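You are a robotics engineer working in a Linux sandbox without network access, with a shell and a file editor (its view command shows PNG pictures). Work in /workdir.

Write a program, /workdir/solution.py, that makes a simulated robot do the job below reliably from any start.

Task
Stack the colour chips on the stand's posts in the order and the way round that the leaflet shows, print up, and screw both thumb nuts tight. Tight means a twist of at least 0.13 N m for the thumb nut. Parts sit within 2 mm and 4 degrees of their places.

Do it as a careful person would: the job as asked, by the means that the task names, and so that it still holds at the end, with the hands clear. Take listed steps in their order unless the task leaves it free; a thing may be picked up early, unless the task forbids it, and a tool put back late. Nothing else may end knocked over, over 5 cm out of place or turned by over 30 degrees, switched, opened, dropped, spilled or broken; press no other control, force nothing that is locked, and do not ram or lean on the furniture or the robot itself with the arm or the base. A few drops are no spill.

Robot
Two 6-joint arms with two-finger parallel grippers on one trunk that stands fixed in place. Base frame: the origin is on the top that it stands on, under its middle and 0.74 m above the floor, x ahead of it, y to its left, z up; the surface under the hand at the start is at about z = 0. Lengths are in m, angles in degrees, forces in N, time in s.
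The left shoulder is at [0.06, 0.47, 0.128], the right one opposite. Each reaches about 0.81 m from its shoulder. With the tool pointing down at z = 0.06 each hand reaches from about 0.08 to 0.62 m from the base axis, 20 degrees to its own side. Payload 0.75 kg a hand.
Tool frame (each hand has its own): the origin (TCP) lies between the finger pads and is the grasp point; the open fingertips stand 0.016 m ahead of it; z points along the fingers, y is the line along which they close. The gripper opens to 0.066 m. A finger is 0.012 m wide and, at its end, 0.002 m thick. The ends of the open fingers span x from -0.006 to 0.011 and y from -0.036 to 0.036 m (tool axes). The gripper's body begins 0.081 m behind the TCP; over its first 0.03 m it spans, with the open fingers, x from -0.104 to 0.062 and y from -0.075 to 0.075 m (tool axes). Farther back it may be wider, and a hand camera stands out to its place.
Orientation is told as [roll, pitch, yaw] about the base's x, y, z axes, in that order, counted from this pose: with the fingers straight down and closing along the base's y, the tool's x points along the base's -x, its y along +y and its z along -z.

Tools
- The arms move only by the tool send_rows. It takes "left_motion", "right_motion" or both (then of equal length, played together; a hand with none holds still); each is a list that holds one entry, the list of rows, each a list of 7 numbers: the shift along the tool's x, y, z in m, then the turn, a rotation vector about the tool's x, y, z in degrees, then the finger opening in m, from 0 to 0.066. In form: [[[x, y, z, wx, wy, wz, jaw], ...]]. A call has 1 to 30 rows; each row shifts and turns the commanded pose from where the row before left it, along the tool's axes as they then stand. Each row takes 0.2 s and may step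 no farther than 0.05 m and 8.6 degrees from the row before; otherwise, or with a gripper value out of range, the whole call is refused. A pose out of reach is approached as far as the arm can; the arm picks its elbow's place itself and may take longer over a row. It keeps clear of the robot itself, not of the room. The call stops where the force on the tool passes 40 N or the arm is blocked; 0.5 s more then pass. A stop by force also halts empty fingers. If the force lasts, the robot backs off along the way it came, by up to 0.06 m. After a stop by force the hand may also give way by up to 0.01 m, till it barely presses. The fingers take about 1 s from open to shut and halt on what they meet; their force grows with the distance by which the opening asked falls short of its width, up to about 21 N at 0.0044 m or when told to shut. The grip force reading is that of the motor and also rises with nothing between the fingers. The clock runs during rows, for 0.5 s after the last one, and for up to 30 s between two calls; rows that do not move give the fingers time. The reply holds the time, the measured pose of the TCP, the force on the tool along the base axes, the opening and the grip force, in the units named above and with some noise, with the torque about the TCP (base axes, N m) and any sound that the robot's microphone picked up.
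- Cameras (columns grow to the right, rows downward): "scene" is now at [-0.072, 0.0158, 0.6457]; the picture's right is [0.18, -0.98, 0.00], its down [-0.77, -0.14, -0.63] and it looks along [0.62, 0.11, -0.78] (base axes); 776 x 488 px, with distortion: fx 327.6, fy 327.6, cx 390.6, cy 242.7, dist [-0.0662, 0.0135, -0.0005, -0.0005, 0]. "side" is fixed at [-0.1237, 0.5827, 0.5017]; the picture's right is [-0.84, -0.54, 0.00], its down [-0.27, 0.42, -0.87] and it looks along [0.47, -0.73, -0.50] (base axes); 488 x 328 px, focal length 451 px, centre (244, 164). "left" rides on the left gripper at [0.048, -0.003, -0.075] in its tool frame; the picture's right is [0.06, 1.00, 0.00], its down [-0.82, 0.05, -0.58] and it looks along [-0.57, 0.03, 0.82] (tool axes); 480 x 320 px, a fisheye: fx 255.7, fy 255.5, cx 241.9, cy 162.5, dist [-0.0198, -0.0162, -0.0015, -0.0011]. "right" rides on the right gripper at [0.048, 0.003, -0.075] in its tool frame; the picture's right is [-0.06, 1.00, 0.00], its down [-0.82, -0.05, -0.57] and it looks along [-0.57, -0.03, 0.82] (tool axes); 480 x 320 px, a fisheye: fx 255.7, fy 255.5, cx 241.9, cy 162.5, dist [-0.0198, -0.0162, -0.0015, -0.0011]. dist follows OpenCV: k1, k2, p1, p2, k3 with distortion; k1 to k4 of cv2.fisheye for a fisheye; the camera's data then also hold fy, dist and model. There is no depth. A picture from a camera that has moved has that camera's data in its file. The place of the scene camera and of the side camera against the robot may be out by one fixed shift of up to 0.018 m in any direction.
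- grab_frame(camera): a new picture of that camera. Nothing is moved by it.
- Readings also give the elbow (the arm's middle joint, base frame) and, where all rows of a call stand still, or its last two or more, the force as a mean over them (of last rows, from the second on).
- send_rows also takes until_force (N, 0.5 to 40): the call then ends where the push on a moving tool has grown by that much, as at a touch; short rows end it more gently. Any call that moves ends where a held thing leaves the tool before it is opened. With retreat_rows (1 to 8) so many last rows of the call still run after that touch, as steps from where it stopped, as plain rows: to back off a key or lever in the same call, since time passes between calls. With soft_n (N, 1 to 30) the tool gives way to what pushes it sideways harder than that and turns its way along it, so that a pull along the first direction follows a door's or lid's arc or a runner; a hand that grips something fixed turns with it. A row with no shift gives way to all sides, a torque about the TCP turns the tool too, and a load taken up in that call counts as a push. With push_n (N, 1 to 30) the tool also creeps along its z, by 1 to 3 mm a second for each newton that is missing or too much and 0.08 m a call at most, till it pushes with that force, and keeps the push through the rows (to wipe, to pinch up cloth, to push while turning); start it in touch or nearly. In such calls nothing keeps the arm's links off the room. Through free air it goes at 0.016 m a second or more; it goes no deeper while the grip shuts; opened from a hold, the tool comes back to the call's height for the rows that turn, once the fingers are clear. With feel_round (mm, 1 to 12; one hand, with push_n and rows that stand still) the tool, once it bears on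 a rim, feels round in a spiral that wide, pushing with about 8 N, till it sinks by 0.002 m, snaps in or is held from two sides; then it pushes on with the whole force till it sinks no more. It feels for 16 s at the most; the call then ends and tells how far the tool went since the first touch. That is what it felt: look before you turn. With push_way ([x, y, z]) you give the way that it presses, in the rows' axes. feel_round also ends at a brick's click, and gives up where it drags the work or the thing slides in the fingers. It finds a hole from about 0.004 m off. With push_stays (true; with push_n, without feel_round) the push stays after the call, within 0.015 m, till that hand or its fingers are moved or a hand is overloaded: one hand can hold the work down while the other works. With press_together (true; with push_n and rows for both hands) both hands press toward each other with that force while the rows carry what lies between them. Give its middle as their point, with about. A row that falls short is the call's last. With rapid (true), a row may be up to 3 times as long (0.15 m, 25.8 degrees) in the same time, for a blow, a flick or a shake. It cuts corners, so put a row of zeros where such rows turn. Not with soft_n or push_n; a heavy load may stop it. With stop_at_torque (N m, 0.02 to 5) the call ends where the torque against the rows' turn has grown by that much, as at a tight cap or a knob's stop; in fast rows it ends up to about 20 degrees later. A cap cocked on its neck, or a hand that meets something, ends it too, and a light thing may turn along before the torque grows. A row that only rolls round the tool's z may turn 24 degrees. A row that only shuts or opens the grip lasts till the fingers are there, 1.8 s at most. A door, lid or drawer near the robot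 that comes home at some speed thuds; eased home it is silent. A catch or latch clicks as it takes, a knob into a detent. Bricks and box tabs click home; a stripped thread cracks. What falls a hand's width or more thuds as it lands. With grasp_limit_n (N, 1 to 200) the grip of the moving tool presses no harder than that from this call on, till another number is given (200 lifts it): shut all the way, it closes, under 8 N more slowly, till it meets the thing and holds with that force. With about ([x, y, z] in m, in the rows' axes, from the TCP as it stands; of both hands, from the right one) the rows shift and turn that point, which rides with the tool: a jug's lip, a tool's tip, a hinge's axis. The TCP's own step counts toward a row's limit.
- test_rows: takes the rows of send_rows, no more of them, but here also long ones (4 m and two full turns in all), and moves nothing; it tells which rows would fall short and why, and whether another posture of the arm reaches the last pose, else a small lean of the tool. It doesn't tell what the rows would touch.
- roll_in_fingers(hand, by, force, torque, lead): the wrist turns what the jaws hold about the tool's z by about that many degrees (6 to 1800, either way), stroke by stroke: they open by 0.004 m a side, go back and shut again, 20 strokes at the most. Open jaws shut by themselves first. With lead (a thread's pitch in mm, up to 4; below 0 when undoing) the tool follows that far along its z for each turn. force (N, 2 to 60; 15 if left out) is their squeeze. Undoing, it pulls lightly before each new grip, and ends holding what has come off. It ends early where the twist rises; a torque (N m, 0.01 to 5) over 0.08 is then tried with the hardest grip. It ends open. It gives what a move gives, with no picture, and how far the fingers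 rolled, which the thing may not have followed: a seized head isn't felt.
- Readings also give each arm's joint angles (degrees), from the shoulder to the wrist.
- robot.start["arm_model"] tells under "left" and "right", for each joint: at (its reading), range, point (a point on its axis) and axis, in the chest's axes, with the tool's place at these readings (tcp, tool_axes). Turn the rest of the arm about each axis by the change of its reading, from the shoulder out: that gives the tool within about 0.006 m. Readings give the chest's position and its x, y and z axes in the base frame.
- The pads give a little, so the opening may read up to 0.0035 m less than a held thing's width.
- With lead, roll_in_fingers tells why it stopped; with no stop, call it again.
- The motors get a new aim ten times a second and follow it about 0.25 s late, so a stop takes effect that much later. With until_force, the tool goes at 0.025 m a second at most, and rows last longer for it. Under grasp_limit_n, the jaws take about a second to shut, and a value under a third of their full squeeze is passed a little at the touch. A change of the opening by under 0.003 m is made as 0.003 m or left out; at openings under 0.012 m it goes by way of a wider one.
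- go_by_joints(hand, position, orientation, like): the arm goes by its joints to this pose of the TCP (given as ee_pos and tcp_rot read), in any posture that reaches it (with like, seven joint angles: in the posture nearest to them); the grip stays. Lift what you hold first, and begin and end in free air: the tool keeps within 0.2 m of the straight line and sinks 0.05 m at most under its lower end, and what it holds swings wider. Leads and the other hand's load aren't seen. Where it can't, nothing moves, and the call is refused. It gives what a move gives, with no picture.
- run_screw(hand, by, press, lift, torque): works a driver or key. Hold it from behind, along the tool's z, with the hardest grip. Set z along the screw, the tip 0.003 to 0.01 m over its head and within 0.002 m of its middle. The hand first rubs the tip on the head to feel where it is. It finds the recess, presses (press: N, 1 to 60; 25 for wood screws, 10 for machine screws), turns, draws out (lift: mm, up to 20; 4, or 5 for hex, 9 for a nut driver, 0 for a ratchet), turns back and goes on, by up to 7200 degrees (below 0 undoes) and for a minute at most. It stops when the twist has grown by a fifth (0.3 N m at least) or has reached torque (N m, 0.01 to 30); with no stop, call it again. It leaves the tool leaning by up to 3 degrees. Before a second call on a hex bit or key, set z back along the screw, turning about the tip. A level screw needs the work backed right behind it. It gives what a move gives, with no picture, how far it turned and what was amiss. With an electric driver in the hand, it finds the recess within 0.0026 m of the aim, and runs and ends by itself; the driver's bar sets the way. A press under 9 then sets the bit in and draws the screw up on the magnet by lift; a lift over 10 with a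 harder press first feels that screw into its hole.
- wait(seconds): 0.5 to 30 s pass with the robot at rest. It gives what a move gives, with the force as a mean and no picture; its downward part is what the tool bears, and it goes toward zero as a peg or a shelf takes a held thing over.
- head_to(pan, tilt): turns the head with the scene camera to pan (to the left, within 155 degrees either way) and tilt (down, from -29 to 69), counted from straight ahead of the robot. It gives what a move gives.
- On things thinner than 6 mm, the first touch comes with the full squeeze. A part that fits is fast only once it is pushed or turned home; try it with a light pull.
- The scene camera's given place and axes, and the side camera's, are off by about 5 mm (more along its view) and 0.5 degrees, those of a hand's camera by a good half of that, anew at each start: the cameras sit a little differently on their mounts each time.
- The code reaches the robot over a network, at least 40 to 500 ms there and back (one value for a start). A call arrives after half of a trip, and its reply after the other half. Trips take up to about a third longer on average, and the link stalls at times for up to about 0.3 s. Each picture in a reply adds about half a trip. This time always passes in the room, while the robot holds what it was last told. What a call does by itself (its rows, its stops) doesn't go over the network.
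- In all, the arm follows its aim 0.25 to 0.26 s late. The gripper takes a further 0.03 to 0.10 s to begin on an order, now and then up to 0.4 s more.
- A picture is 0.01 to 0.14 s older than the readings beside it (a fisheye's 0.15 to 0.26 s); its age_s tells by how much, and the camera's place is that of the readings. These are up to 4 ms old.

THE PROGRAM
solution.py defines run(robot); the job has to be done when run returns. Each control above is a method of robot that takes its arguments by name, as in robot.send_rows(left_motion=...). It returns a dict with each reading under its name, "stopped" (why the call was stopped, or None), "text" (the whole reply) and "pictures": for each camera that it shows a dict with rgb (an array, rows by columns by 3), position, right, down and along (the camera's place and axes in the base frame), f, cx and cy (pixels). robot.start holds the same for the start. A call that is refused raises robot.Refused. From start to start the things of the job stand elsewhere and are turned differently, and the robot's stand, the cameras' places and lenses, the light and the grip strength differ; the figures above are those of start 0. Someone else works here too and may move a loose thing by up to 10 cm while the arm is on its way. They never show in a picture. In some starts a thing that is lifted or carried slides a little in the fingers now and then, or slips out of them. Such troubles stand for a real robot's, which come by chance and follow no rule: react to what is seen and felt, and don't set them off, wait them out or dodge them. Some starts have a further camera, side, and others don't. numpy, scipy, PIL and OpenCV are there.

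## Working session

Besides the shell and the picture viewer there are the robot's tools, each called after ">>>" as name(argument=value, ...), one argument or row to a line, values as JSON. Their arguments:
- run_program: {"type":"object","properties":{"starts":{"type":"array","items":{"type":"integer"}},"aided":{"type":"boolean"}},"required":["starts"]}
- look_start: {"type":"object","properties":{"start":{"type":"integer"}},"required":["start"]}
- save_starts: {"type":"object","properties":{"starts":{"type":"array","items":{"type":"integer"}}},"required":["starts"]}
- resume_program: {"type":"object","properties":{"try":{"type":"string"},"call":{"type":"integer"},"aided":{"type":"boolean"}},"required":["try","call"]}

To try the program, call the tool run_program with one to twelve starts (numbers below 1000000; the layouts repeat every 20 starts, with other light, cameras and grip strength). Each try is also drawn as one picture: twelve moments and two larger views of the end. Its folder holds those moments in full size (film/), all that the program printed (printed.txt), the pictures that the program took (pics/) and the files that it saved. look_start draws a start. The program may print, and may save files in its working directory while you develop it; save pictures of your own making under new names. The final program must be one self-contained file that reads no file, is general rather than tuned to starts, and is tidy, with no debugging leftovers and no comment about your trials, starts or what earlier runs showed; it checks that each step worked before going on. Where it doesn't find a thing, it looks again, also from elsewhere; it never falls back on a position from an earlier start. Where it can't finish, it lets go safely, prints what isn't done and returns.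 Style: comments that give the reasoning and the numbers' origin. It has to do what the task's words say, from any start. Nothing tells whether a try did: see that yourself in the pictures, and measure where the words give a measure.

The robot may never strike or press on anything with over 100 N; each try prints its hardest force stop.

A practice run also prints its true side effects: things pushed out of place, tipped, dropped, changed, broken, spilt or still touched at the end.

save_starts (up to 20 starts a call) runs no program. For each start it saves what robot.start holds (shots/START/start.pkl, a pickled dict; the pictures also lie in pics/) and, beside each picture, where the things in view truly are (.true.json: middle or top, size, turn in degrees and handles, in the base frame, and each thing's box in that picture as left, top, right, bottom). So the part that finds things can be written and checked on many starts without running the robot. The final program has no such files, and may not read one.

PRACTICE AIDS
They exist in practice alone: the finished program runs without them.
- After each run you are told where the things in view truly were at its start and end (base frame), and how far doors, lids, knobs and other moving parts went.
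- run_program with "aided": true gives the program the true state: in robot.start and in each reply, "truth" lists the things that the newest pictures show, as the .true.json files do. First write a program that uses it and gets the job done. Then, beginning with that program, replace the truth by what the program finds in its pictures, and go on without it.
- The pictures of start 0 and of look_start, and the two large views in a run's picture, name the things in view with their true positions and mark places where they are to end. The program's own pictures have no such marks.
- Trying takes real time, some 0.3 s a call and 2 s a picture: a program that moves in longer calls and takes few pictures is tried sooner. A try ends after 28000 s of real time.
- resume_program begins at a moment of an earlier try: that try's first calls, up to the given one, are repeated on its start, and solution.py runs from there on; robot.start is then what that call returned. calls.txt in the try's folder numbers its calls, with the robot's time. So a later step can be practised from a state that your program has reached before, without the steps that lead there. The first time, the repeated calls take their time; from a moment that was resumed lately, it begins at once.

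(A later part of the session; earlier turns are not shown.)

```bash
cd /workdir && cat src/5_job.py
```

```text
# ---------------------------------------------------------------- grips

CHIP_JAW, NUT_JAW = 0.058, 0.040          # 7 to 8 mm of room a side
# Sections through a finger (z, x from, x to, thickness), and boxes round the camera, the
# gripper's body and the wrist (z, x from, x to, half width), in tool axes and mm.
FINGER_SECTIONS = [(16, -1, 7, 3), (8, -4, 10, 5), (-5, -8, 12, 9), (-25, -15, 16, 16), (-45, -21, 26, 32)]
BODY_SECTIONS = [(-62, 30, 70, 20), (-81, -104, 62, 75), (-140, -60, 60, 75), (-230, -40, 40, 40)]


def lift_needed(tool, width, jaw, things):
    """How much higher than tool the hand must stay to shut from jaw to width clear of the things."""
    points = [(x, side * y, z) for z, x0, x1, thick in FINGER_SECTIONS for x in np.linspace(x0, x1, 3)
              for y in np.arange(width / 2 / MM + 2, jaw / 2 / MM + thick + 1, 3) for side in (1, -1)]
    points += [(x, y, z) for z, x0, x1, half in BODY_SECTIONS for x in np.linspace(x0, x1, 9)
               for y in np.linspace(-half, half, 9)]
    X = carry(tool, np.array(points) * MM)
    need = -X[:, 2].min()
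    for thing in things:
        local = carry(inv(thing.T), X)
        for low, high in thing.shape.boxes:
            over = np.all((local > low - 2 * MM)[:, :2] & (local < high + 2 * MM)[:, :2], axis=1)
            need = np.max(high[2] - local[over, 2], initial=need)
    return need


def chip_grips(T, things):
    """Tool poses, in the chip's axes, that take it by its long edges, the best first. The tips go
    4 mm under it, which puts it in the middle of the 10 mm pads, or as deep as there is room."""
    for x in (0, -15 * MM, 12 * MM, -30 * MM):
        for yaw in (0, np.pi):
            for lean in (0, 12 * DEG, 20 * DEG):            # a lean brings the wrist nearer
                grip = (pose((x, 0, -7 * MM), (0, -lean, 0)) @ flat(0, 0, 0, yaw)
                        @ FINGERS_DOWN @ pose((-PAD_X, 0, -TIP_Z)))
                lift = lift_needed(T @ grip, CHIP_WIDTH, CHIP_JAW, things)
                if lift < 5 * MM:
                    yield raised(grip, max(lift, 0))


def nut_grip(lean=0.0, x=1.2 * MM):
    """The tips go 4.5 mm under the nut's middle, just past its head. The head's middle lies x from
    the wrist's axis: by default halfway to the pads' middle, to be both held and turned well."""
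    return pose((0, 0, 2 * MM), (0, -lean, 0)) @ FINGERS_DOWN @ pose((-x, 0, 6.5 * MM - TIP_Z))


# ---------------------------------------------------------------- the job

HEAD_POSES = [(-10, 54), (-30, 62), (15, 60), (-10, 40), (-10, 69)]       # pan, tilt
PARKED = {"left": flat(0.25, 0.38, 0.25) @ FINGERS_DOWN, "right": flat(0.25, -0.42, 0.25) @ FINGERS_DOWN}


class Job:
    """All poses are in the board's frame: its middle, at the table's height."""

    def __init__(self, robot):
        self.robot = robot
        self.arms = [Arm(robot, "right"), Arm(robot, "left")]
        self.board = Thing("board", BOARD, np.eye(4))
        self.stand = Thing("stand", stand_shape(), None)
        self.pole = Thing("head's pole", POLE, None)
        self.chips = {name: Thing(name, CHIP, None) for name in CHIP_COLOURS}     # T is None while lost
        self.order = None
        self.stacked = []
        self.nuts = []                 # those that lie about
        self.seated = {}               # post's number: the nut on it
        self.turned = {}               # post's number: how far its nut has been turned
        self.tight = set()

    def others(self, *but):
        """The things whose places are known and that no hand holds."""
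        things = [self.board, self.stand, self.pole, *self.chips.values(), *self.nuts, *self.seated.values()]
        but = [*but, *self.stacked, *(arm.held for arm in self.arms)]
        return [thing for thing in things if thing.T is not None and thing not in but]

    # -- finding things

    def scene_views(self):
        for pan, tilt in HEAD_POSES:
            for arm in self.arms:
                self.park(arm)
            self.robot.head_to(pan=pan, tilt=tilt)
            view = View(self.robot.grab_frame(camera="scene")["pictures"]["scene"])
            board = find_board(view)
            if board is not None:
                if self.pole.T is None:
                    self.pole.T = self.arms[0].base = self.arms[1].base = inv(board)
                yield view

    def survey(self):
        """Find whatever is missing with the scene camera, turning the head until all is found."""
        def missing():
            lost = [thing.name for thing in (self.stand, *self.chips.values()) if thing.T is None]
            return lost + ["leaflet"] * (self.order is None)

        for view in self.scene_views() if missing() else ():
            self.order = self.order or read_leaflet(view)
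            for thing in (self.stand, *self.chips.values()):
                if thing.T is None:
                    found = (find_stand(view, thing.shape) if thing is self.stand else
                             find_chip(view, thing.name, (-0.05, 0), (0.25, 0.45), [RAIL_TOP + CHIP_THICK]))
                    if found:
                        thing.T, thing.doubt = found.T, NUDGED
                        if thing.shape is CHIP and all(arm.white is not None for arm in self.arms):
                            self.study_chip(thing)
            if not missing():
                break
        if missing():
            raise Trouble("can't find: " + ", ".join(missing()))

    def calibrate(self, arm):
        """Learn an arm's errors from high over its half of the board, where they do no harm."""
        side = 1 if arm.hand == "left" else -1
        mounted = matched = False
        for x, y, z, yaw in ((-0.07, 0.18, 0.18, 0), (-0.05, 0.22, 0.14, -50), (-0.05, 0.15, 0.14, 40)):
            self.travel(arm, flat(x, y * side, z, yaw * side * DEG) @ FINGERS_DOWN, WIDE_OPEN)
            mounted = mounted or arm.find_mount()
            view = arm.picture()
            if arm.locate(view, self.others()):
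                matched = True
                arm.white = white_of(view) if arm.white is None else arm.white
        if not matched:
            raise Trouble("the %s hand's camera doesn't show the board" % arm.hand)

    def look(self, arm):
        view = arm.picture()
        if arm.held is not None and arm.held.shape is CHIP:
            fit_held_chip(view, arm.held)
        elif arm.held is not None:
            self.check_held_nut(arm, view)
        arm.locate(view, self.others())
        return view

    def check_held_nut(self, arm, view):
        silhouette = nut_silhouette(view, arm.held.T)
        if silhouette:
            arm.held.seen_at = fit_nut([silhouette], arm.held.T, spread(3, 3, 0, 0, 0, 0))

    def see(self, arm, thing):
        """Look, and make sure that the thing is still where it was: anyone may have moved it."""
        view = self.look(arm)
        if thing.shape is NUT:
            silhouette = nut_silhouette(view, thing.T)
            if not silhouette:
                raise Trouble("the nut is no longer where it was")
            thing.T = fit_nut([silhouette], thing.T, spread(3, 3, 0, 0, 0, 0))[1]
        elif not (is_there(view, thing) if thing.shape is CHIP else thing.match > 0.4):
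            thing.T = None if thing is not self.board else thing.T
            raise Trouble("the %s is no longer where it was" % thing.name)

    # -- moving about

    def park(self, arm):
        goal = arm.base @ PARKED[arm.hand]
        if np.linalg.norm(gap(arm.tool, goal)[:3]) > 0.04:
            arm.rise()
            arm.go(goal, step=0.04)

    def travel(self, arm, goal, jaw=None):
        """To the place over goal, with the other arm out of the way."""
        for other in self.arms:
            if other is not arm:
                self.park(other)
        arm.rise()
        arm.go(at_height(goal, max(goal[2, 3], TRAVEL_Z)), jaw=jaw)

    def home_in(self, arm, target, place, height, within):
        """Poise over a place (in the target's axes) for the held thing, or else for the tool, until
        the pictures show that the way down ends near enough. Returns the tool's goal."""
        def goal():
            return target.T @ place @ (np.eye(4) if arm.held is None else inv(arm.held.T))

        for attempt in range(8):
            arm.poise(goal(), height)
            self.see(arm, target)
            held = arm.held
            points = [(0, 0, TIP_Z)] if held is None else carry(held.T, HOLES if held.shape is CHIP else NUT_FOOT)
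            if arm.miss(goal(), points) < within * (1 + 0.15 * attempt):
                return goal()
        raise Trouble("the %s hand doesn't settle over the %s" % (arm.hand, target.name))

    def take(self, arm, thing, grip):
        chip = thing.shape is CHIP
        self.travel(arm, thing.T @ grip, CHIP_JAW if chip else NUT_JAW)
        self.see(arm, thing)
        goal = self.home_in(arm, thing, grip, 0.022, 2.5 * MM if chip else 1.2 * MM)
        arm.lower(goal[2, 3])
        arm.grip(0)
        # The pads give, so the opening reads up to 3.5 mm less than the width.
        if not -4.5 * MM < arm.opening - (CHIP_WIDTH if chip else NUT_WIDTH) < 1.5 * MM:
            arm.grip(CHIP_JAW if chip else NUT_JAW)
            raise Trouble("the fingers missed the %s" % thing.name)
        # The fingers centre and square what they shut on.
        thing.T = nudged(inv(grip), gap(inv(grip), inv(arm.tool) @ thing.T) * (1, 0, 1, 0, 1, 0))
        arm.held = thing
        if not chip:
            self.look(arm)
        arm.rise()

    def let_go(self, arm):
        thing, arm.held = arm.held, None
        thing.T = arm.tool @ thing.T
        arm.grip(CHIP_JAW if thing.shape is CHIP else NUT_JAW)
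        arm.rise()

    def set_down(self, arm, place):
        thing = arm.held
        self.travel(arm, place @ inv(thing.T))
        self.look(arm)
        goal = self.home_in(arm, self.board, place, 0.015, 3 * MM)
        arm.lower(goal[2, 3])
        self.let_go(arm)
        thing.T = flat(*thing.T[:2, 3], place[2, 3], yaw_of(thing.T))
        thing.doubt = spread(2, 2, 0, 0, 0, 2) if thing.shape is CHIP else None

    # -- chips

    def plan_carry(self, chip, start, goal, *ignored):
        """An arm and a grip that take the chip from start to goal, or None."""
        for grip in chip_grips(start, self.others(chip, *ignored)):
            for arm in self.arms:
                if arm.reaches(goal @ grip) and arm.reaches(start @ grip):
                    return arm, grip
        return None

    def look_over(self, T):
        """Bring the camera of whichever arm gets there over a place. Returns that arm."""
        for back, lean in ((0, 0), (0.03, 20 * DEG), (0.08, 30 * DEG)):
            tool = pose((T[0, 3] - back, T[1, 3], TRAVEL_Z), (0, -lean, 0)) @ FINGERS_DOWN
            for arm in self.arms:
                if self.has_room(arm, tool):
                    self.travel(arm, tool, WIDE_OPEN)
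                    return arm
        raise Trouble("no hand gets near enough to look")

    def study_chip(self, chip):
        """A close look, which tells the height and tilt of a chip that is off its rails."""
        T = chip.T
        if np.linalg.norm(gap(T, self.stand.T)[:2]) < 0.06 and self.is_stacked(self.look_over(self.stand.T), chip):
            return
        chip.T = None
        view = self.look(self.look_over(T))
        found = find_chip(view, chip.name, T[:2, 3], (0.14, 0.14), (0.005, 0.02, 0.035, 0.055, 0.075))
        if found and is_there(view, found):
            chip.T, chip.doubt = found.T, spread(1, 1, 1, 1, 1, 1)

    def is_stacked(self, arm, chip):
        """Look whether the chip lies on top of the stack, and if so count it in."""
        seat = flat(SEAT_X, 0, PEDESTAL_TOP + (len(self.stacked) + 1) * CHIP_THICK)
        chip.T, chip.doubt, self.stand.doubt = self.stand.T @ seat, spread(2, 2, 1, 1, 1, 2), NUDGED
        view = self.look(arm)
        off = np.abs(carry(chip.T, HOLES) - carry(self.stand.T @ seat, HOLES)).max()
        fits = is_there(view, chip) and off < 2 * MM
        chip.T, chip.doubt = self.stand.T @ seat, NUDGED
        # The black chip has no edges against the stand's foot, but it hides the light pedestal.
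        if fits or (chip.name == "black" and colour_share(view, chip) > 0.5):
            self.stand.shape = stand_shape(len(self.stacked) + 1)
            self.stacked.append(chip)
        else:
            chip.T = None
        return chip in self.stacked

    def fetch_chip(self, chip, goal):
        """Get the chip into a hand that can take it to goal. Returns that arm."""
        if not self.plan_carry(chip, chip.T, goal):
            self.pass_on(chip, goal)
        plan = self.plan_carry(chip, chip.T, goal)
        if not plan:
            raise Trouble("no hand can take the %s chip" % chip.name)
        arm, grip = plan
        self.take(arm, chip, grip)
        return arm

    def lying_at(self, place, *but):
        near = [thing for thing in self.others(*but) if thing.shape in (CHIP, NUT)]
        return [thing for thing in near if np.all(np.abs(gap(place, thing.T)[:2]) < (0.105, 0.06))]

    def pass_on(self, chip, goal):
        """Lay the chip on the rails where the other arm reaches it, making room there if need be."""
        def stops(thing):
            places = [place for place in RACK_PLACES if np.linalg.norm(gap(place, thing.T)[:2]) > 0.02
                      and self.plan_carry(thing, thing.T, place)
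                      and self.plan_carry(thing, place, goal, *self.lying_at(place))]
            return sorted(places, key=lambda place: (len(self.lying_at(place, thing)), abs(place[1, 3])))

        for place in stops(chip)[:1]:
            for other in self.lying_at(place, chip):
                free = [spare for spare in stops(other) if not self.lying_at(spare)] if other.shape is CHIP else []
                if not free:
                    raise Trouble("no room to pass the %s chip on" % chip.name)
                self.set_down(self.fetch_chip(other, free[0]), free[0])
            self.set_down(self.fetch_chip(chip, place), place)

    def stack(self, chip):
        if chip in self.stacked:
            return
        entry = flat(SEAT_X, 0, POST_TOP + CHIP_THICK)
        arm = next((arm for arm in self.arms if arm.held is chip), None)
        arm = arm or self.fetch_chip(chip, self.stand.T @ entry)
        self.travel(arm, self.stand.T @ entry @ inv(chip.T))
        self.see(arm, self.stand)
        goal = self.home_in(arm, self.stand, entry, 0.01, 1.0 * MM)
        arm.lower(goal[2, 3] - 5 * MM)
        self.stand.doubt = NUDGED
        self.see(arm, self.stand)
        holes = carry(inv(self.stand.T) @ arm.tool @ chip.T, HOLES - (0, 0, CHIP_THICK)) - POSTS
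        if holes[:, 2].max() > -2 * MM or np.abs(holes[:, :2]).max() > 2 * MM:
            raise Trouble("the %s chip didn't go over the posts" % chip.name)
        # Down the posts, till the fingertips are 3 mm over the stack.
        top = PEDESTAL_TOP + len(self.stacked) * CHIP_THICK
        way = carry(arm.tool, (PAD_X, 0, TIP_Z))[2] - top - 3 * MM
        if way > 3 * MM:
            arm.go(raised(arm.tool, -way), step=4 * MM)
        self.let_go(arm)
        if not self.is_stacked(arm, chip):
            raise Trouble("the %s chip doesn't lie on the stack" % chip.name)

    # -- nuts

    def search_nuts(self):
        for view in self.scene_views():
            for nut in self.seated.values():
                view.hide(carry(nut.T, NUT_HULL[::4]), 6)
            self.nuts = [Thing("nut", NUT, T) for T in find_nuts(view, (-0.08, 0), (0.28, 0.45))
                         if view.shows(view.project(T[:3, 3]))]
            if self.nuts:
                return
        raise Trouble("can't find a thumb nut")

    def has_room(self, arm, tool, nut=None):
        return lift_needed(tool, NUT_WIDTH, NUT_JAW, self.others(nut)) < 0 and arm.reaches(tool)

    def study_nut(self, arm, nut):
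        """The nut's pose, from its silhouettes in pictures from both sides and from the front."""
        x, y = nut.T[:2, 3]
        silhouettes = []
        for side in (1, -1, 0):
            tool = flat(x, y, TRAVEL_Z, side * 50 * DEG) @ flat(-0.005, -0.11 * side, 0) @ FINGERS_DOWN
            if self.has_room(arm, tool, nut):
                self.travel(arm, tool, WIDE_OPEN)
                silhouette = nut_silhouette(self.look(arm), nut.T)
                silhouettes += [silhouette] if silhouette else []
        if len(silhouettes) < 2:
            raise Trouble("the nut is no longer where it was")
        T = fit_nut(silhouettes, nut.T, spread(10, 10, 10, 0, 0, 0))[1]
        fits = [fit_nut(silhouettes, T, spread(5, 5, 10, 0, 0, 0), ground) for ground in (0, BOARD_TOP)]
        for yaw in np.arange(4) * np.pi / 2:
            tipped = flat(*T[:3, 3], yaw) @ pose(turn=(0, -35 * DEG, 0))
            fits.append(fit_nut(silhouettes, tipped, spread(5, 5, 10, 5, 5, 20), 0))
        nut.fits = fits
        nut.T = min(fits, key=lambda item: item[0])[1]

    def fetch_nut(self, arm):
        self.search_nuts()
        nut = self.nuts[0]
        self.study_nut(arm, nut)
        if tilt_of(nut.T) > 15 * DEG:
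            self.stand_up(arm, nut)
            self.study_nut(arm, nut)
        for yaw in sorted(range(-150, 181, 30), key=abs):
            nut.T = flat(*nut.T[:3, 3], yaw * DEG)
            if self.has_room(arm, nut.T @ nut_grip(), nut):
                return self.take(arm, nut, nut_grip())
        raise Trouble("no room for the fingers round the nut")

    def stand_up(self, arm, nut):
        """Take a tipped nut with the hand leaning half its way, and set it down leaning the other."""
        tilt, axis = tilt_of(nut.T), nut.T[:3, 2]
        yaw = np.arctan2(-axis[1], -axis[0])
        nut.T = flat(*nut.T[:3, 3], yaw) @ pose(turn=(0, -tilt, 0))
        self.take(arm, nut, nut_grip(-tilt / 2))
        self.set_down(arm, flat(-0.112, 0, BOARD_TOP + NUT_HEIGHT / 2 + MM))

    def seat_nut(self, arm, number):
        """Set the held nut on a post. Its bore lets it sink 3 mm before the thread begins."""
        entry = flat(*POSTS[number]) @ pose(-NUT_FOOT[0])
        self.travel(arm, self.stand.T @ entry @ inv(arm.held.T))
        self.see(arm, self.stand)
        goal = self.home_in(arm, self.stand, entry, 0.012, 0.8 * MM)
        arm.lower(goal[2, 3] - 5 * MM, press=0.45 * DEG)
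        self.stand.doubt = NUDGED
        self.see(arm, self.stand)
        foot = carry(inv(self.stand.T) @ arm.tool @ arm.held.T, NUT_FOOT[0]) - POSTS[number]
        if foot[2] > -1.5 * MM:
            raise Trouble("the nut didn't go over the post")
        self.seated[number], self.turned[number] = arm.held, 0
        self.nuts.remove(arm.held)
        arm.held.T, arm.held = arm.tool @ arm.held.T, None

    def regrip_nut(self, arm, number, back, x, within):
        """Open, turn the wrist back, and make sure that the post stands x from the wrist's axis."""
        arm.grip(NUT_JAW)
        arm.roll(max(-back, -ROLL_END - arm.q[5]), NUT_JAW)
        self.stand.doubt = NUDGED
        self.see(arm, self.stand)
        yaw = yaw_of(inv(self.stand.T) @ arm.tool @ FINGERS_DOWN)
        grip = flat(*POSTS[number, :2], 0.075, yaw) @ nut_grip(0, x)
        off = gap(arm.tool, self.stand.T @ grip)
        if np.linalg.norm(off[:2]) > within or not -6 * MM < off[2] < 3 * MM:
            self.home_in(arm, self.stand, grip, 0.012, 1.0 * MM)
        arm.lower(grip[2, 3], within=2 * MM)

    def screw(self, arm, number):
        while self.turned[number] < 9 * TURN:
            free = 5.6 * TURN - self.turned[number]
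            angle = ROLL_END - arm.q[5]
            start = arm.q[5]
            snug = free > 0 and arm.roll(min(angle, free), 0, stop_at_torque=0.15)
            if not snug and free < angle:
                snug = arm.roll(ROLL_END - arm.q[5], 0, 6 * DEG, stop_at_torque=0.08)
            if arm.opening < 0.018:
                del self.seated[number]
                raise Trouble("the nut is not on its post")
            self.turned[number] += arm.q[5] - start
            if snug and self.tighten(arm, number):
                arm.grip(NUT_JAW)
                arm.rise()
                return self.tight.add(number)
            self.regrip_nut(arm, number, 270 * DEG, 0, 2.5 * MM)
        raise Trouble("the nut doesn't come tight")

    def tighten(self, arm, number):
        self.regrip_nut(arm, number, 90 * DEG, PAD_X, 1.0 * MM)
        arm.grip(0)
        for _ in range(20):
            arm.roll(3 * DEG, 0)
            if arm.aim[5] - arm.q[5] > 2 * DEG:
                return True
        return False

    def fasten(self, number):
        goal = self.stand.T @ flat(*POSTS[number]) @ nut_grip()
        arm = next((arm for arm in self.arms if arm.reaches(goal)), self.arms[0])
        if number in self.seated:
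            self.travel(arm, goal, NUT_JAW)
            self.regrip_nut(arm, number, 180 * DEG, 0, 0)
        else:
            if arm.held is None:
                self.fetch_nut(arm)
            self.seat_nut(arm, number)
        self.screw(arm, number)

    # -- the whole

    def persist(self, step, *arguments):
        for _ in range(5):
            try:
                self.survey()
                return step(*arguments)
            except Trouble as trouble:
                print("Trying again:", trouble)
                self.recover()
        raise Trouble("gave up")

    def recover(self):
        for arm in self.arms:
            if arm.held is not None and arm.opening < 0.015:
                arm.held.T, arm.held = None, None
            if arm.held is None and arm.jaw == 0:
                arm.grip(NUT_JAW)
            arm.rise()

    def do(self):
        for arm in self.arms:
            self.persist(self.calibrate, arm)
        for name in self.order:
            self.persist(self.stack, self.chips[name])
        for number in range(len(POSTS)):
            self.persist(self.fasten, number)
        for arm in self.arms:
            self.park(arm)


def run(robot):
    Job(robot).do()
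```

```bash
cd /workdir && cat src/1_geometry.py src/2_view.py
```

```text
import cv2
import numpy as np
from scipy.optimize import least_squares, linear_sum_assignment
from scipy.spatial.transform import Rotation

MM = 0.001
DEG = np.pi / 180
TURN = 2 * np.pi


# ---------------------------------------------------------------- poses (4 x 4)

def pose(shift=(0, 0, 0), turn=(0, 0, 0)):
    T = np.eye(4)
    T[:3, :3] = cv2.Rodrigues(np.array(turn, float))[0]
    T[:3, 3] = shift
    return T


def inv(T):
    return np.linalg.inv(T)


def carry(T, points):
    return np.asarray(points, float) @ T[:3, :3].T + T[:3, 3]


def nudged(T, d):
    """T shifted by d[:3] and turned about its own origin by d[3:], both in the outer axes."""
    out = pose(T[:3, 3] + d[:3], d[3:])
    out[:3, :3] = out[:3, :3] @ T[:3, :3]
    return out


def gap(T, goal):
    """The d for which nudged(T, d) is goal."""
    turn = Rotation.from_matrix(goal[:3, :3] @ T[:3, :3].T).as_rotvec()
    return np.r_[goal[:3, 3] - T[:3, 3], turn]


def raised(T, dz):
    return pose((0, 0, dz)) @ T


def at_height(T, z):
    return raised(T, z - T[2, 3])


def flat(x, y, z, yaw=0.0):
    return pose((x, y, z), (0, 0, yaw))


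def yaw_of(T):
    return np.arctan2(T[1, 0], T[0, 0])


def tilt_of(T):
    return np.arccos(np.clip(T[2, 2], -1, 1))


def spread(x, y, z, roll, pitch, yaw):
    """Covariance of a pose from its standard deviations in mm and degrees."""
    return np.diag(np.r_[np.array([x, y, z]) * MM, np.array([roll, pitch, yaw]) * DEG] ** 2 + 1e-12)


FINGERS_DOWN = np.diag([-1.0, 1.0, -1.0, 1.0])
NUDGED = spread(2, 2, 0, 0, 0, 2)        # the doubt about a loose thing that has been touched


# ---------------------------------------------------------------- shapes of the kit
# Dimensions in mm, by photogrammetry of the parts. A chip's x points to its neck, the
# stand's x to the narrow end of its pedestal, and the board's x away from the robot.

class Shape:
    """Upright prisms: points on their rims to look for, and boxes that hide other things.

    A rim point holds x, y, its outward normal and two heights: that of the sharpest edge
    when the side wall faces the camera, and when it faces away."""

    def __init__(self):
        self.rim = np.zeros((0, 6))
        self.boxes = []

    def points(self, xy, normal, z):
        z = np.broadcast_to(z, (len(xy), 2))
        self.rim = np.vstack([self.rim, np.c_[xy * MM, normal, z * MM]])

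    def line(self, a, b, z, step=2.0):
        """An edge from a to b, with the material on its left, and its mirror image in y."""
        a, b = np.array(a, float), np.array(b, float)
        length = np.linalg.norm(b - a)
        n = max(2, round(length / step))
        xy = a + (np.arange(n)[:, None] + 0.5) / n * (b - a)
        normal = np.tile([b[1] - a[1], a[0] - b[0]], (n, 1)) / length
        for side in (1, -1):
            self.points(xy * (1, side), normal * (1, side), z)

    def circle(self, x, radius, z, n, hole=False):
        angle = np.arange(n) * 2 * np.pi / n
        out = np.c_[np.cos(angle), np.sin(angle)]
        self.points(out * radius + (x, 0), -out if hole else out, z)

    def box(self, x, y, z):
        self.boxes.append(np.sort([x, y, z]).T * MM)


CHIP_WIDTH, CHIP_THICK = 42 * MM, 3.1 * MM
HOLES = np.array([[-31, 0, 0], [37, 0, 0]]) * MM         # a chip's origin is on its top face
POSTS = np.array([[-27, 0, 74], [41, 0, 74]]) * MM       # tips; heights count from the table
SEAT_X = POSTS[0, 0] - HOLES[0, 0]                       # a stacked chip's middle on the stand
POST_TOP, PEDESTAL_TOP, RAIL_TOP, BOARD_TOP = 74 * MM, 30 * MM, 16 * MM, 8 * MM
BOARD_HALF = np.array([140, 335]) * MM
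NUT_WIDTH, NUT_HEIGHT = 26 * MM, 14 * MM                 # a nut's origin is its middle
NUT_FOOT = np.array([[0, 0, -NUT_HEIGHT / 2]])
RACK_ROWS = (-65, 63)
RACK_PLACES = [flat(x * MM, y * MM, RAIL_TOP + CHIP_THICK)
               for x in RACK_ROWS for y in (-260, -186, -112, 112, 186, 260)]
CHIP_OUTLINE = [(-47, 16), (-45.5, 19.5), (-42, 21), (19.5, 21), (22, 19.5), (24, 17), (27, 10), (47, 10)]
CHIP_OUTLINE += [(x, -y) for x, y in reversed(CHIP_OUTLINE)]
# Rings round a nut, as radius and height: its top face, its knurled head and its collar.
NUT_HULL = np.array([(r * np.cos(a), r * np.sin(a), z) for a in np.arange(0, 360, 10) * DEG
                     for r, z in ((12.4, 7), (12.7, 6), (12.7, -2), (7, -7))]) * MM


def chip_shape():
    s = Shape()
    s.line((-47, 15), (-47, 0), 0)
    s.line((18, 21), (-41, 21), 0)
    s.line((26.2, 12), (24, 17), 0)
    s.line((45, 10), (29, 10), 0)
    s.line((47, 0), (47, 7.5), 0, 1.5)
    for hole in HOLES:
        s.circle(hole[0] / MM, 3.5, 0, 14, hole=True)
    s.box((-47, 27), (-21, 21), (-3.1, 0))
    s.box((27, 47), (-10, 10), (-3.1, 0))
    return s


def stand_shape(chips=0):
    # The edges are bevelled, so they show about a millimetre inside the faces' heights.
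    s = Shape()
    for a, b in (((-65, 41), (-65, 0)), ((61, 44.93), (-61, 44.93)), ((65, 0), (65, 41))):
        s.line(a, b, (9.0, 18.64))
    s.box((-65, 65), (-45, 45), (8, 20))
    s.box((-39, 23), (-15, 15), (20, 30))
    s.box((23, 49), (-8, 8), (20, 30))
    for post in POSTS / MM:
        s.box((post[0] - 3, post[0] + 3), (-3, 3), (30, 74))
    if chips:
        z = (30, 30 + chips * CHIP_THICK / MM)
        s.box((-43, 31), (-21, 21), z)
        s.box((31, 51), (-10, 10), z)
    else:
        for a, b in (((-38.8, 13), (-38.8, 0)), ((21, 14.8), (-37, 14.8)), ((23, 10), (23, 14)),
                     ((47.5, 8), (25, 8)), ((49.1, 0), (49.1, 7))):
            s.line(a, b, 29.35)
    return s


def board_shape():
    s = Shape()
    x, y = 139.85, 334.8
    for a, b in (((-x, 330), (-x, 0)), ((136, y), (-136, y)), ((x, 0), (x, 330))):
        s.line(a, b, (0.7, 7.3), 7)
    for rail in (row + dx for row in RACK_ROWS for dx in (-41, 27.95)):
        s.line((rail - 3, 283), (rail - 3, 89), 15.7, 4)
        s.line((rail + 3, 89), (rail + 3, 283), 15.7, 4)
        s.line((rail - 2, 87), (rail + 2, 87), 15.7, 1)
        s.line((rail + 2, 285), (rail - 2, 285), 15.7, 1)
        for side in (1, -1):
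            s.box((rail - 3, rail + 3), (87 * side, 285 * side), (8, 16))
    s.box((-140, 140), (-335, 335), (0, 8))
    return s


def block_shape(half, z):
    s = Shape()
    s.box((-half, half), (-half, half), z)
    return s


CHIP, BOARD = chip_shape(), board_shape()
NUT, POLE = block_shape(13, (-7, 7)), block_shape(30, (0, 700))

# Edges of one finger in tool axes, y counted outward from its gripping face: the inner
# side, the tip and the outer side. They were triangulated from the hand cameras.
FINGER_EDGES = np.array([[[-20.5, 4.8, -44], [-1, 0, 15.9]], [[0.4, 0, 15.9], [4.5, 0, 16]],
                         [[8, 0.9, 16], [19.6, 9, -48.2]]]) * MM
FINGER_OUTLINE = np.array([[-30, 6, -70], [-20.5, 4.8, -44], [-1, 0, 16], [8, 1, 16], [19, 24, -36],
                           [25, 32, -42], [25, 90, -42], [-30, 90, -70]]) * MM
PAD_X, TIP_Z = 2.4 * MM, 16 * MM                         # middle of a fingertip
WIDE_OPEN = 0.066


class Thing:
    def __init__(self, name, shape, T, doubt=None):
        self.name, self.shape, self.T = name, shape, T
        self.doubt = doubt        # covariance of T; None holds the thing fixed in a fit
        self.seen = 0             # rim points that were in view in the last fit
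        self.match = 0.0          # share of them that lay on an edge of the picture


# ---------------------------------------------------------------- pictures

class View:
    """A picture, its lens, and the camera's pose T in the frame that the caller works in."""

    def __init__(self, picture):
        self.rgb = np.asarray(picture["rgb"]).astype(np.float32)
        axes = np.column_stack([picture["right"], picture["down"], picture["along"]])
        self.told = pose(picture["position"], Rotation.from_matrix(axes).as_rotvec())
        self.T = self.told
        self.focal = np.array([picture["f"], picture.get("fy", picture["f"])])
        self.centre = np.array([picture["cx"], picture["cy"]])
        self.k = np.array(picture.get("dist", np.zeros(5)))
        self.fisheye = picture.get("model") == "fisheye"
        self.white = None         # the colour of a white thing, once the board has been found
        self.hidden = np.ones(self.rgb.shape[:2], np.uint8)
        self.hidden[4:-4, 4:-4] = 0
        if self.fisheye:          # the image circle ends about one focal length from the centre
            rows, columns = np.indices(self.hidden.shape)
            self.hidden[np.hypot(columns - self.centre[0], rows - self.centre[1]) > self.focal[0]] = 1

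    def lens(self, Q):
        """Pixels of points that are given in the camera's axes."""
        k = self.k
        if self.fisheye:
            r = np.hypot(Q[..., 0], Q[..., 1]) + 1e-12
            t = np.minimum(np.arctan2(r, Q[..., 2]), 1.45)
            bent = t * np.polyval([k[3], k[2], k[1], k[0], 1], t * t)
            return Q[..., :2] * (bent / r)[..., None] * self.focal + self.centre
        depth = np.maximum(Q[..., 2], 0.05)
        x, y = Q[..., 0] / depth, Q[..., 1] / depth
        r2 = x * x + y * y
        gain = np.polyval([k[4], k[1], k[0], 1], r2)
        bent = [x * gain + 2 * k[2] * x * y + k[3] * (r2 + 2 * x * x),
                y * gain + k[2] * (r2 + 2 * y * y) + 2 * k[3] * x * y]
        return np.stack(bent, -1) * self.focal + self.centre

    def project(self, X):
        return self.lens((X - self.T[:3, 3]) @ self.T[:3, :3])

    def across(self, X, tangent):
        """Pixels of edge points and the unit vectors across the edge there."""
        uv = self.project(X)
        along = self.project(X + 1e-4 * tangent) - uv
        along /= np.linalg.norm(along, axis=1, keepdims=True) + 1e-12
        return uv, np.c_[-along[:, 1], along[:, 0]]

    def sample(self, uv, image=None):
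        uv = np.clip(uv, -10, 10000).astype(np.float32)
        return cv2.remap(self.rgb if image is None else image, uv[..., 0], uv[..., 1],
                         cv2.INTER_CUBIC, borderMode=cv2.BORDER_REPLICATE)

    def index(self, uv):
        rows, columns = self.hidden.shape
        return (np.clip(uv[..., 1] + 0.5, 0, rows - 1).astype(int),
                np.clip(uv[..., 0] + 0.5, 0, columns - 1).astype(int))

    def shows(self, uv):
        return self.hidden[self.index(uv)] == 0

    def hide(self, outline, margin=5):
        """Mark what lies inside a polygon in space as not to be looked at."""
        share = np.linspace(0, 1, 8)[:, None]
        X = np.vstack([a + share * (b - a) for a, b in zip(outline, np.roll(outline, -1, 0))])
        uv = np.clip(self.project(X), -5000, 5000).round().astype(np.int32)
        cv2.fillPoly(self.hidden, [uv], 1)
        cv2.polylines(self.hidden, [uv], True, 1, 2 * margin)

    def nearest_edge(self, uv, normal, reach, image=None):
        """Offset along each normal (px) of the strongest near edge, and its strength."""
        steps = np.arange(-reach - 1, reach + 1.01, 0.25)
        strip = np.atleast_3d(self.sample(uv[:, None] + steps[:, None] * normal[:, None], image))
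        slope = np.linalg.norm(strip[:, 4:] - strip[:, :-4], axis=2)
        before, here, after, steps = slope[:, :-4], slope[:, 2:-2], slope[:, 4:], steps[4:-4]
        peak = (here >= slope[:, 1:-3]) & (here >= slope[:, 3:-1]) & (here > np.maximum(before, after))
        best = np.argmax(here * peak * np.exp(-0.6 * (steps / reach) ** 2), axis=1)
        a, b, c, found = (x[np.arange(len(uv)), best] for x in (before, here, after, peak))
        return steps[best] + np.clip(0.25 * (a - c) / (a - 2 * b + c - 1e-6), -0.3, 0.3), b * found


def rim_points(thing, eye):
    """A thing's rim points as they show from the point eye, and their tangents."""
    rim = thing.shape.rim
    facing = np.sum((carry(inv(thing.T), eye)[:2] - rim[:, :2]) * rim[:, 2:4], axis=1) > 0
    points = np.c_[rim[:, :2], np.where(facing, rim[:, 4], rim[:, 5])]
    tangents = np.c_[-rim[:, 3], rim[:, 2], np.zeros(len(rim))]
    return carry(thing.T, points), tangents @ thing.T[:3, :3].T


def unblocked(X, eye, things, owner=None):
    """Which of the points X no thing's box hides from eye, with 1.5 mm to spare."""
    clear = np.ones(len(X), bool)
    spare = np.array([1.5, 1.5, 0]) * MM
    for number, thing in enumerate(things):
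        back = inv(thing.T)
        start = carry(back, X)
        way = carry(back, eye) - start + 1e-12
        for low, high in thing.shape.boxes:
            a, b = (low - spare - start) / way, (high + spare - start) / way
            enter, leave = np.minimum(a, b).max(axis=1), np.maximum(a, b).min(axis=1)
            hit = (leave > enter) & (leave > 0.002)
            if owner is not None:                    # a rim lies on its own box
                hit &= (owner != number) | (enter > 0)
            clear &= ~hit
    return clear


def visible_rims(view, things, blockers=()):
    eye = view.T[:3, 3]
    rims = [rim_points(thing, eye) for thing in things]
    X, tangent = (np.vstack(part) for part in zip(*rims))
    owner = np.repeat(np.arange(len(things)), [len(rim[0]) for rim in rims])
    uv, normal = view.across(X, tangent)
    keep = np.flatnonzero(view.shows(uv))
    keep = keep[unblocked(X[keep], eye, list(things) + list(blockers), owner[keep])]
    return X[keep], uv[keep], normal[keep], owner[keep]


def pose_slopes(view, X, normal, origin):
    """How far (px) each edge point moves across its edge when nudged about origin."""
    uv = view.project(X)
    G = np.column_stack([np.sum((view.project(X + step) - uv) * normal, axis=1)
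                         for step in 1e-6 * np.eye(3)]) / 1e-6
    return np.c_[G, np.cross(X - origin, G)]


EDGE_STRENGTH = 9.0     # grey levels a pixel: above the cameras' grain
EDGE_NOISE = 0.5        # px; single edges are better, but neighbours share their errors


def fit(view, things, view_doubt=None, reaches=(6, 4, 2.5, 1.5, 1.5), blockers=(), image=None):
    """Move the camera and the things, as far as their doubts allow, till their rims lie on
    the picture's edges. Returns the covariances that remain, the camera's first."""
    bodies = [view] + list(things)
    doubts = [view_doubt] + [thing.doubt for thing in things]
    free = [i for i, doubt in enumerate(doubts) if doubt is not None]
    before = [body.T for body in bodies]
    prior = np.zeros((6 * len(free),) * 2)
    for j, i in enumerate(free):
        prior[6 * j:6 * j + 6, 6 * j:6 * j + 6] = inv(doubts[i])
    information = prior
    for thing in things:
        thing.seen, thing.match = 0, 0.0
    for reach in reaches:
        X, uv, normal, owner = visible_rims(view, things, blockers)
        if len(X) < 10:
            break
        offset, strength = view.nearest_edge(uv, normal, reach, image)
        J = np.zeros((len(X), len(prior)))
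        for j, i in enumerate(free):
            mine = owner == i - 1 if i else slice(None)
            slopes = pose_slopes(view, X[mine], normal[mine], bodies[i].T[:3, 3])
            J[mine, 6 * j:6 * j + 6] = slopes if i else -slopes
        trust = (strength > EDGE_STRENGTH) * np.minimum(strength / (4 * EDGE_STRENGTH), 1)
        back = np.concatenate([gap(bodies[i].T, before[i]) for i in free])
        step = np.zeros(len(prior))
        for width in reach / np.array([1.5, 2.5, 4, 4, 4]):      # Cauchy weights, ever stricter
            weight = trust / (1 + ((offset - J @ step) / width) ** 2) / EDGE_NOISE ** 2
            information = (J.T * weight) @ J + prior
            step = np.linalg.solve(information, (J.T * weight) @ offset + prior @ back)
        for j, i in enumerate(free):
            bodies[i].T = nudged(bodies[i].T, step[6 * j:6 * j + 6])
        on_edge = (strength > EDGE_STRENGTH) & (np.abs(offset - J @ step) < 0.7)
        for number, thing in enumerate(things):
            thing.seen = int(np.sum(owner == number))
            thing.match = np.sum(on_edge[owner == number]) / max(thing.seen, 1)
    left = inv(information)
    for j, i in enumerate(free):
        doubts[i] = left[6 * j:6 * j + 6, 6 * j:6 * j + 6]
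    return doubts


def overall_match(things):
    return sum(t.match * t.seen for t in things) / max(sum(t.seen for t in things), 1)


def swing_onto(view, things, span, blockers=()):
    """First guesses for a fit: the camera turned, within span, so that most rims meet edges."""
    X, _, normal, _ = visible_rims(view, things, blockers)
    stride = len(X) // 300 + 1
    X, normal = X[::stride], normal[::stride]
    soft = cv2.GaussianBlur(view.rgb, (0, 0), 2.5)
    gx, gy = cv2.Sobel(soft, -1, 1, 0) / 8, cv2.Sobel(soft, -1, 0, 1) / 8
    angles = np.arange(-span, span + 1e-6, DEG)
    turns = np.stack(np.meshgrid(angles, angles, angles[::2]), -1).reshape(-1, 3)
    axes = view.T[:3, :3] @ Rotation.from_rotvec(turns).as_matrix()
    at = view.index(view.lens((X - view.T[:3, 3]) @ axes))
    slope = np.linalg.norm(gx[at] * normal[:, :1] + gy[at] * normal[:, 1:], axis=2)
    score = (np.minimum(slope, 10) * (view.hidden[at] == 0)).sum(axis=1)
    guesses = []
    for _ in range(3):
        best = turns[np.argmax(score)]
        guesses.append(view.T @ pose(turn=best))
        score[np.linalg.norm(turns - best, axis=1) < 2.5 * DEG] = 0
    return guesses
```

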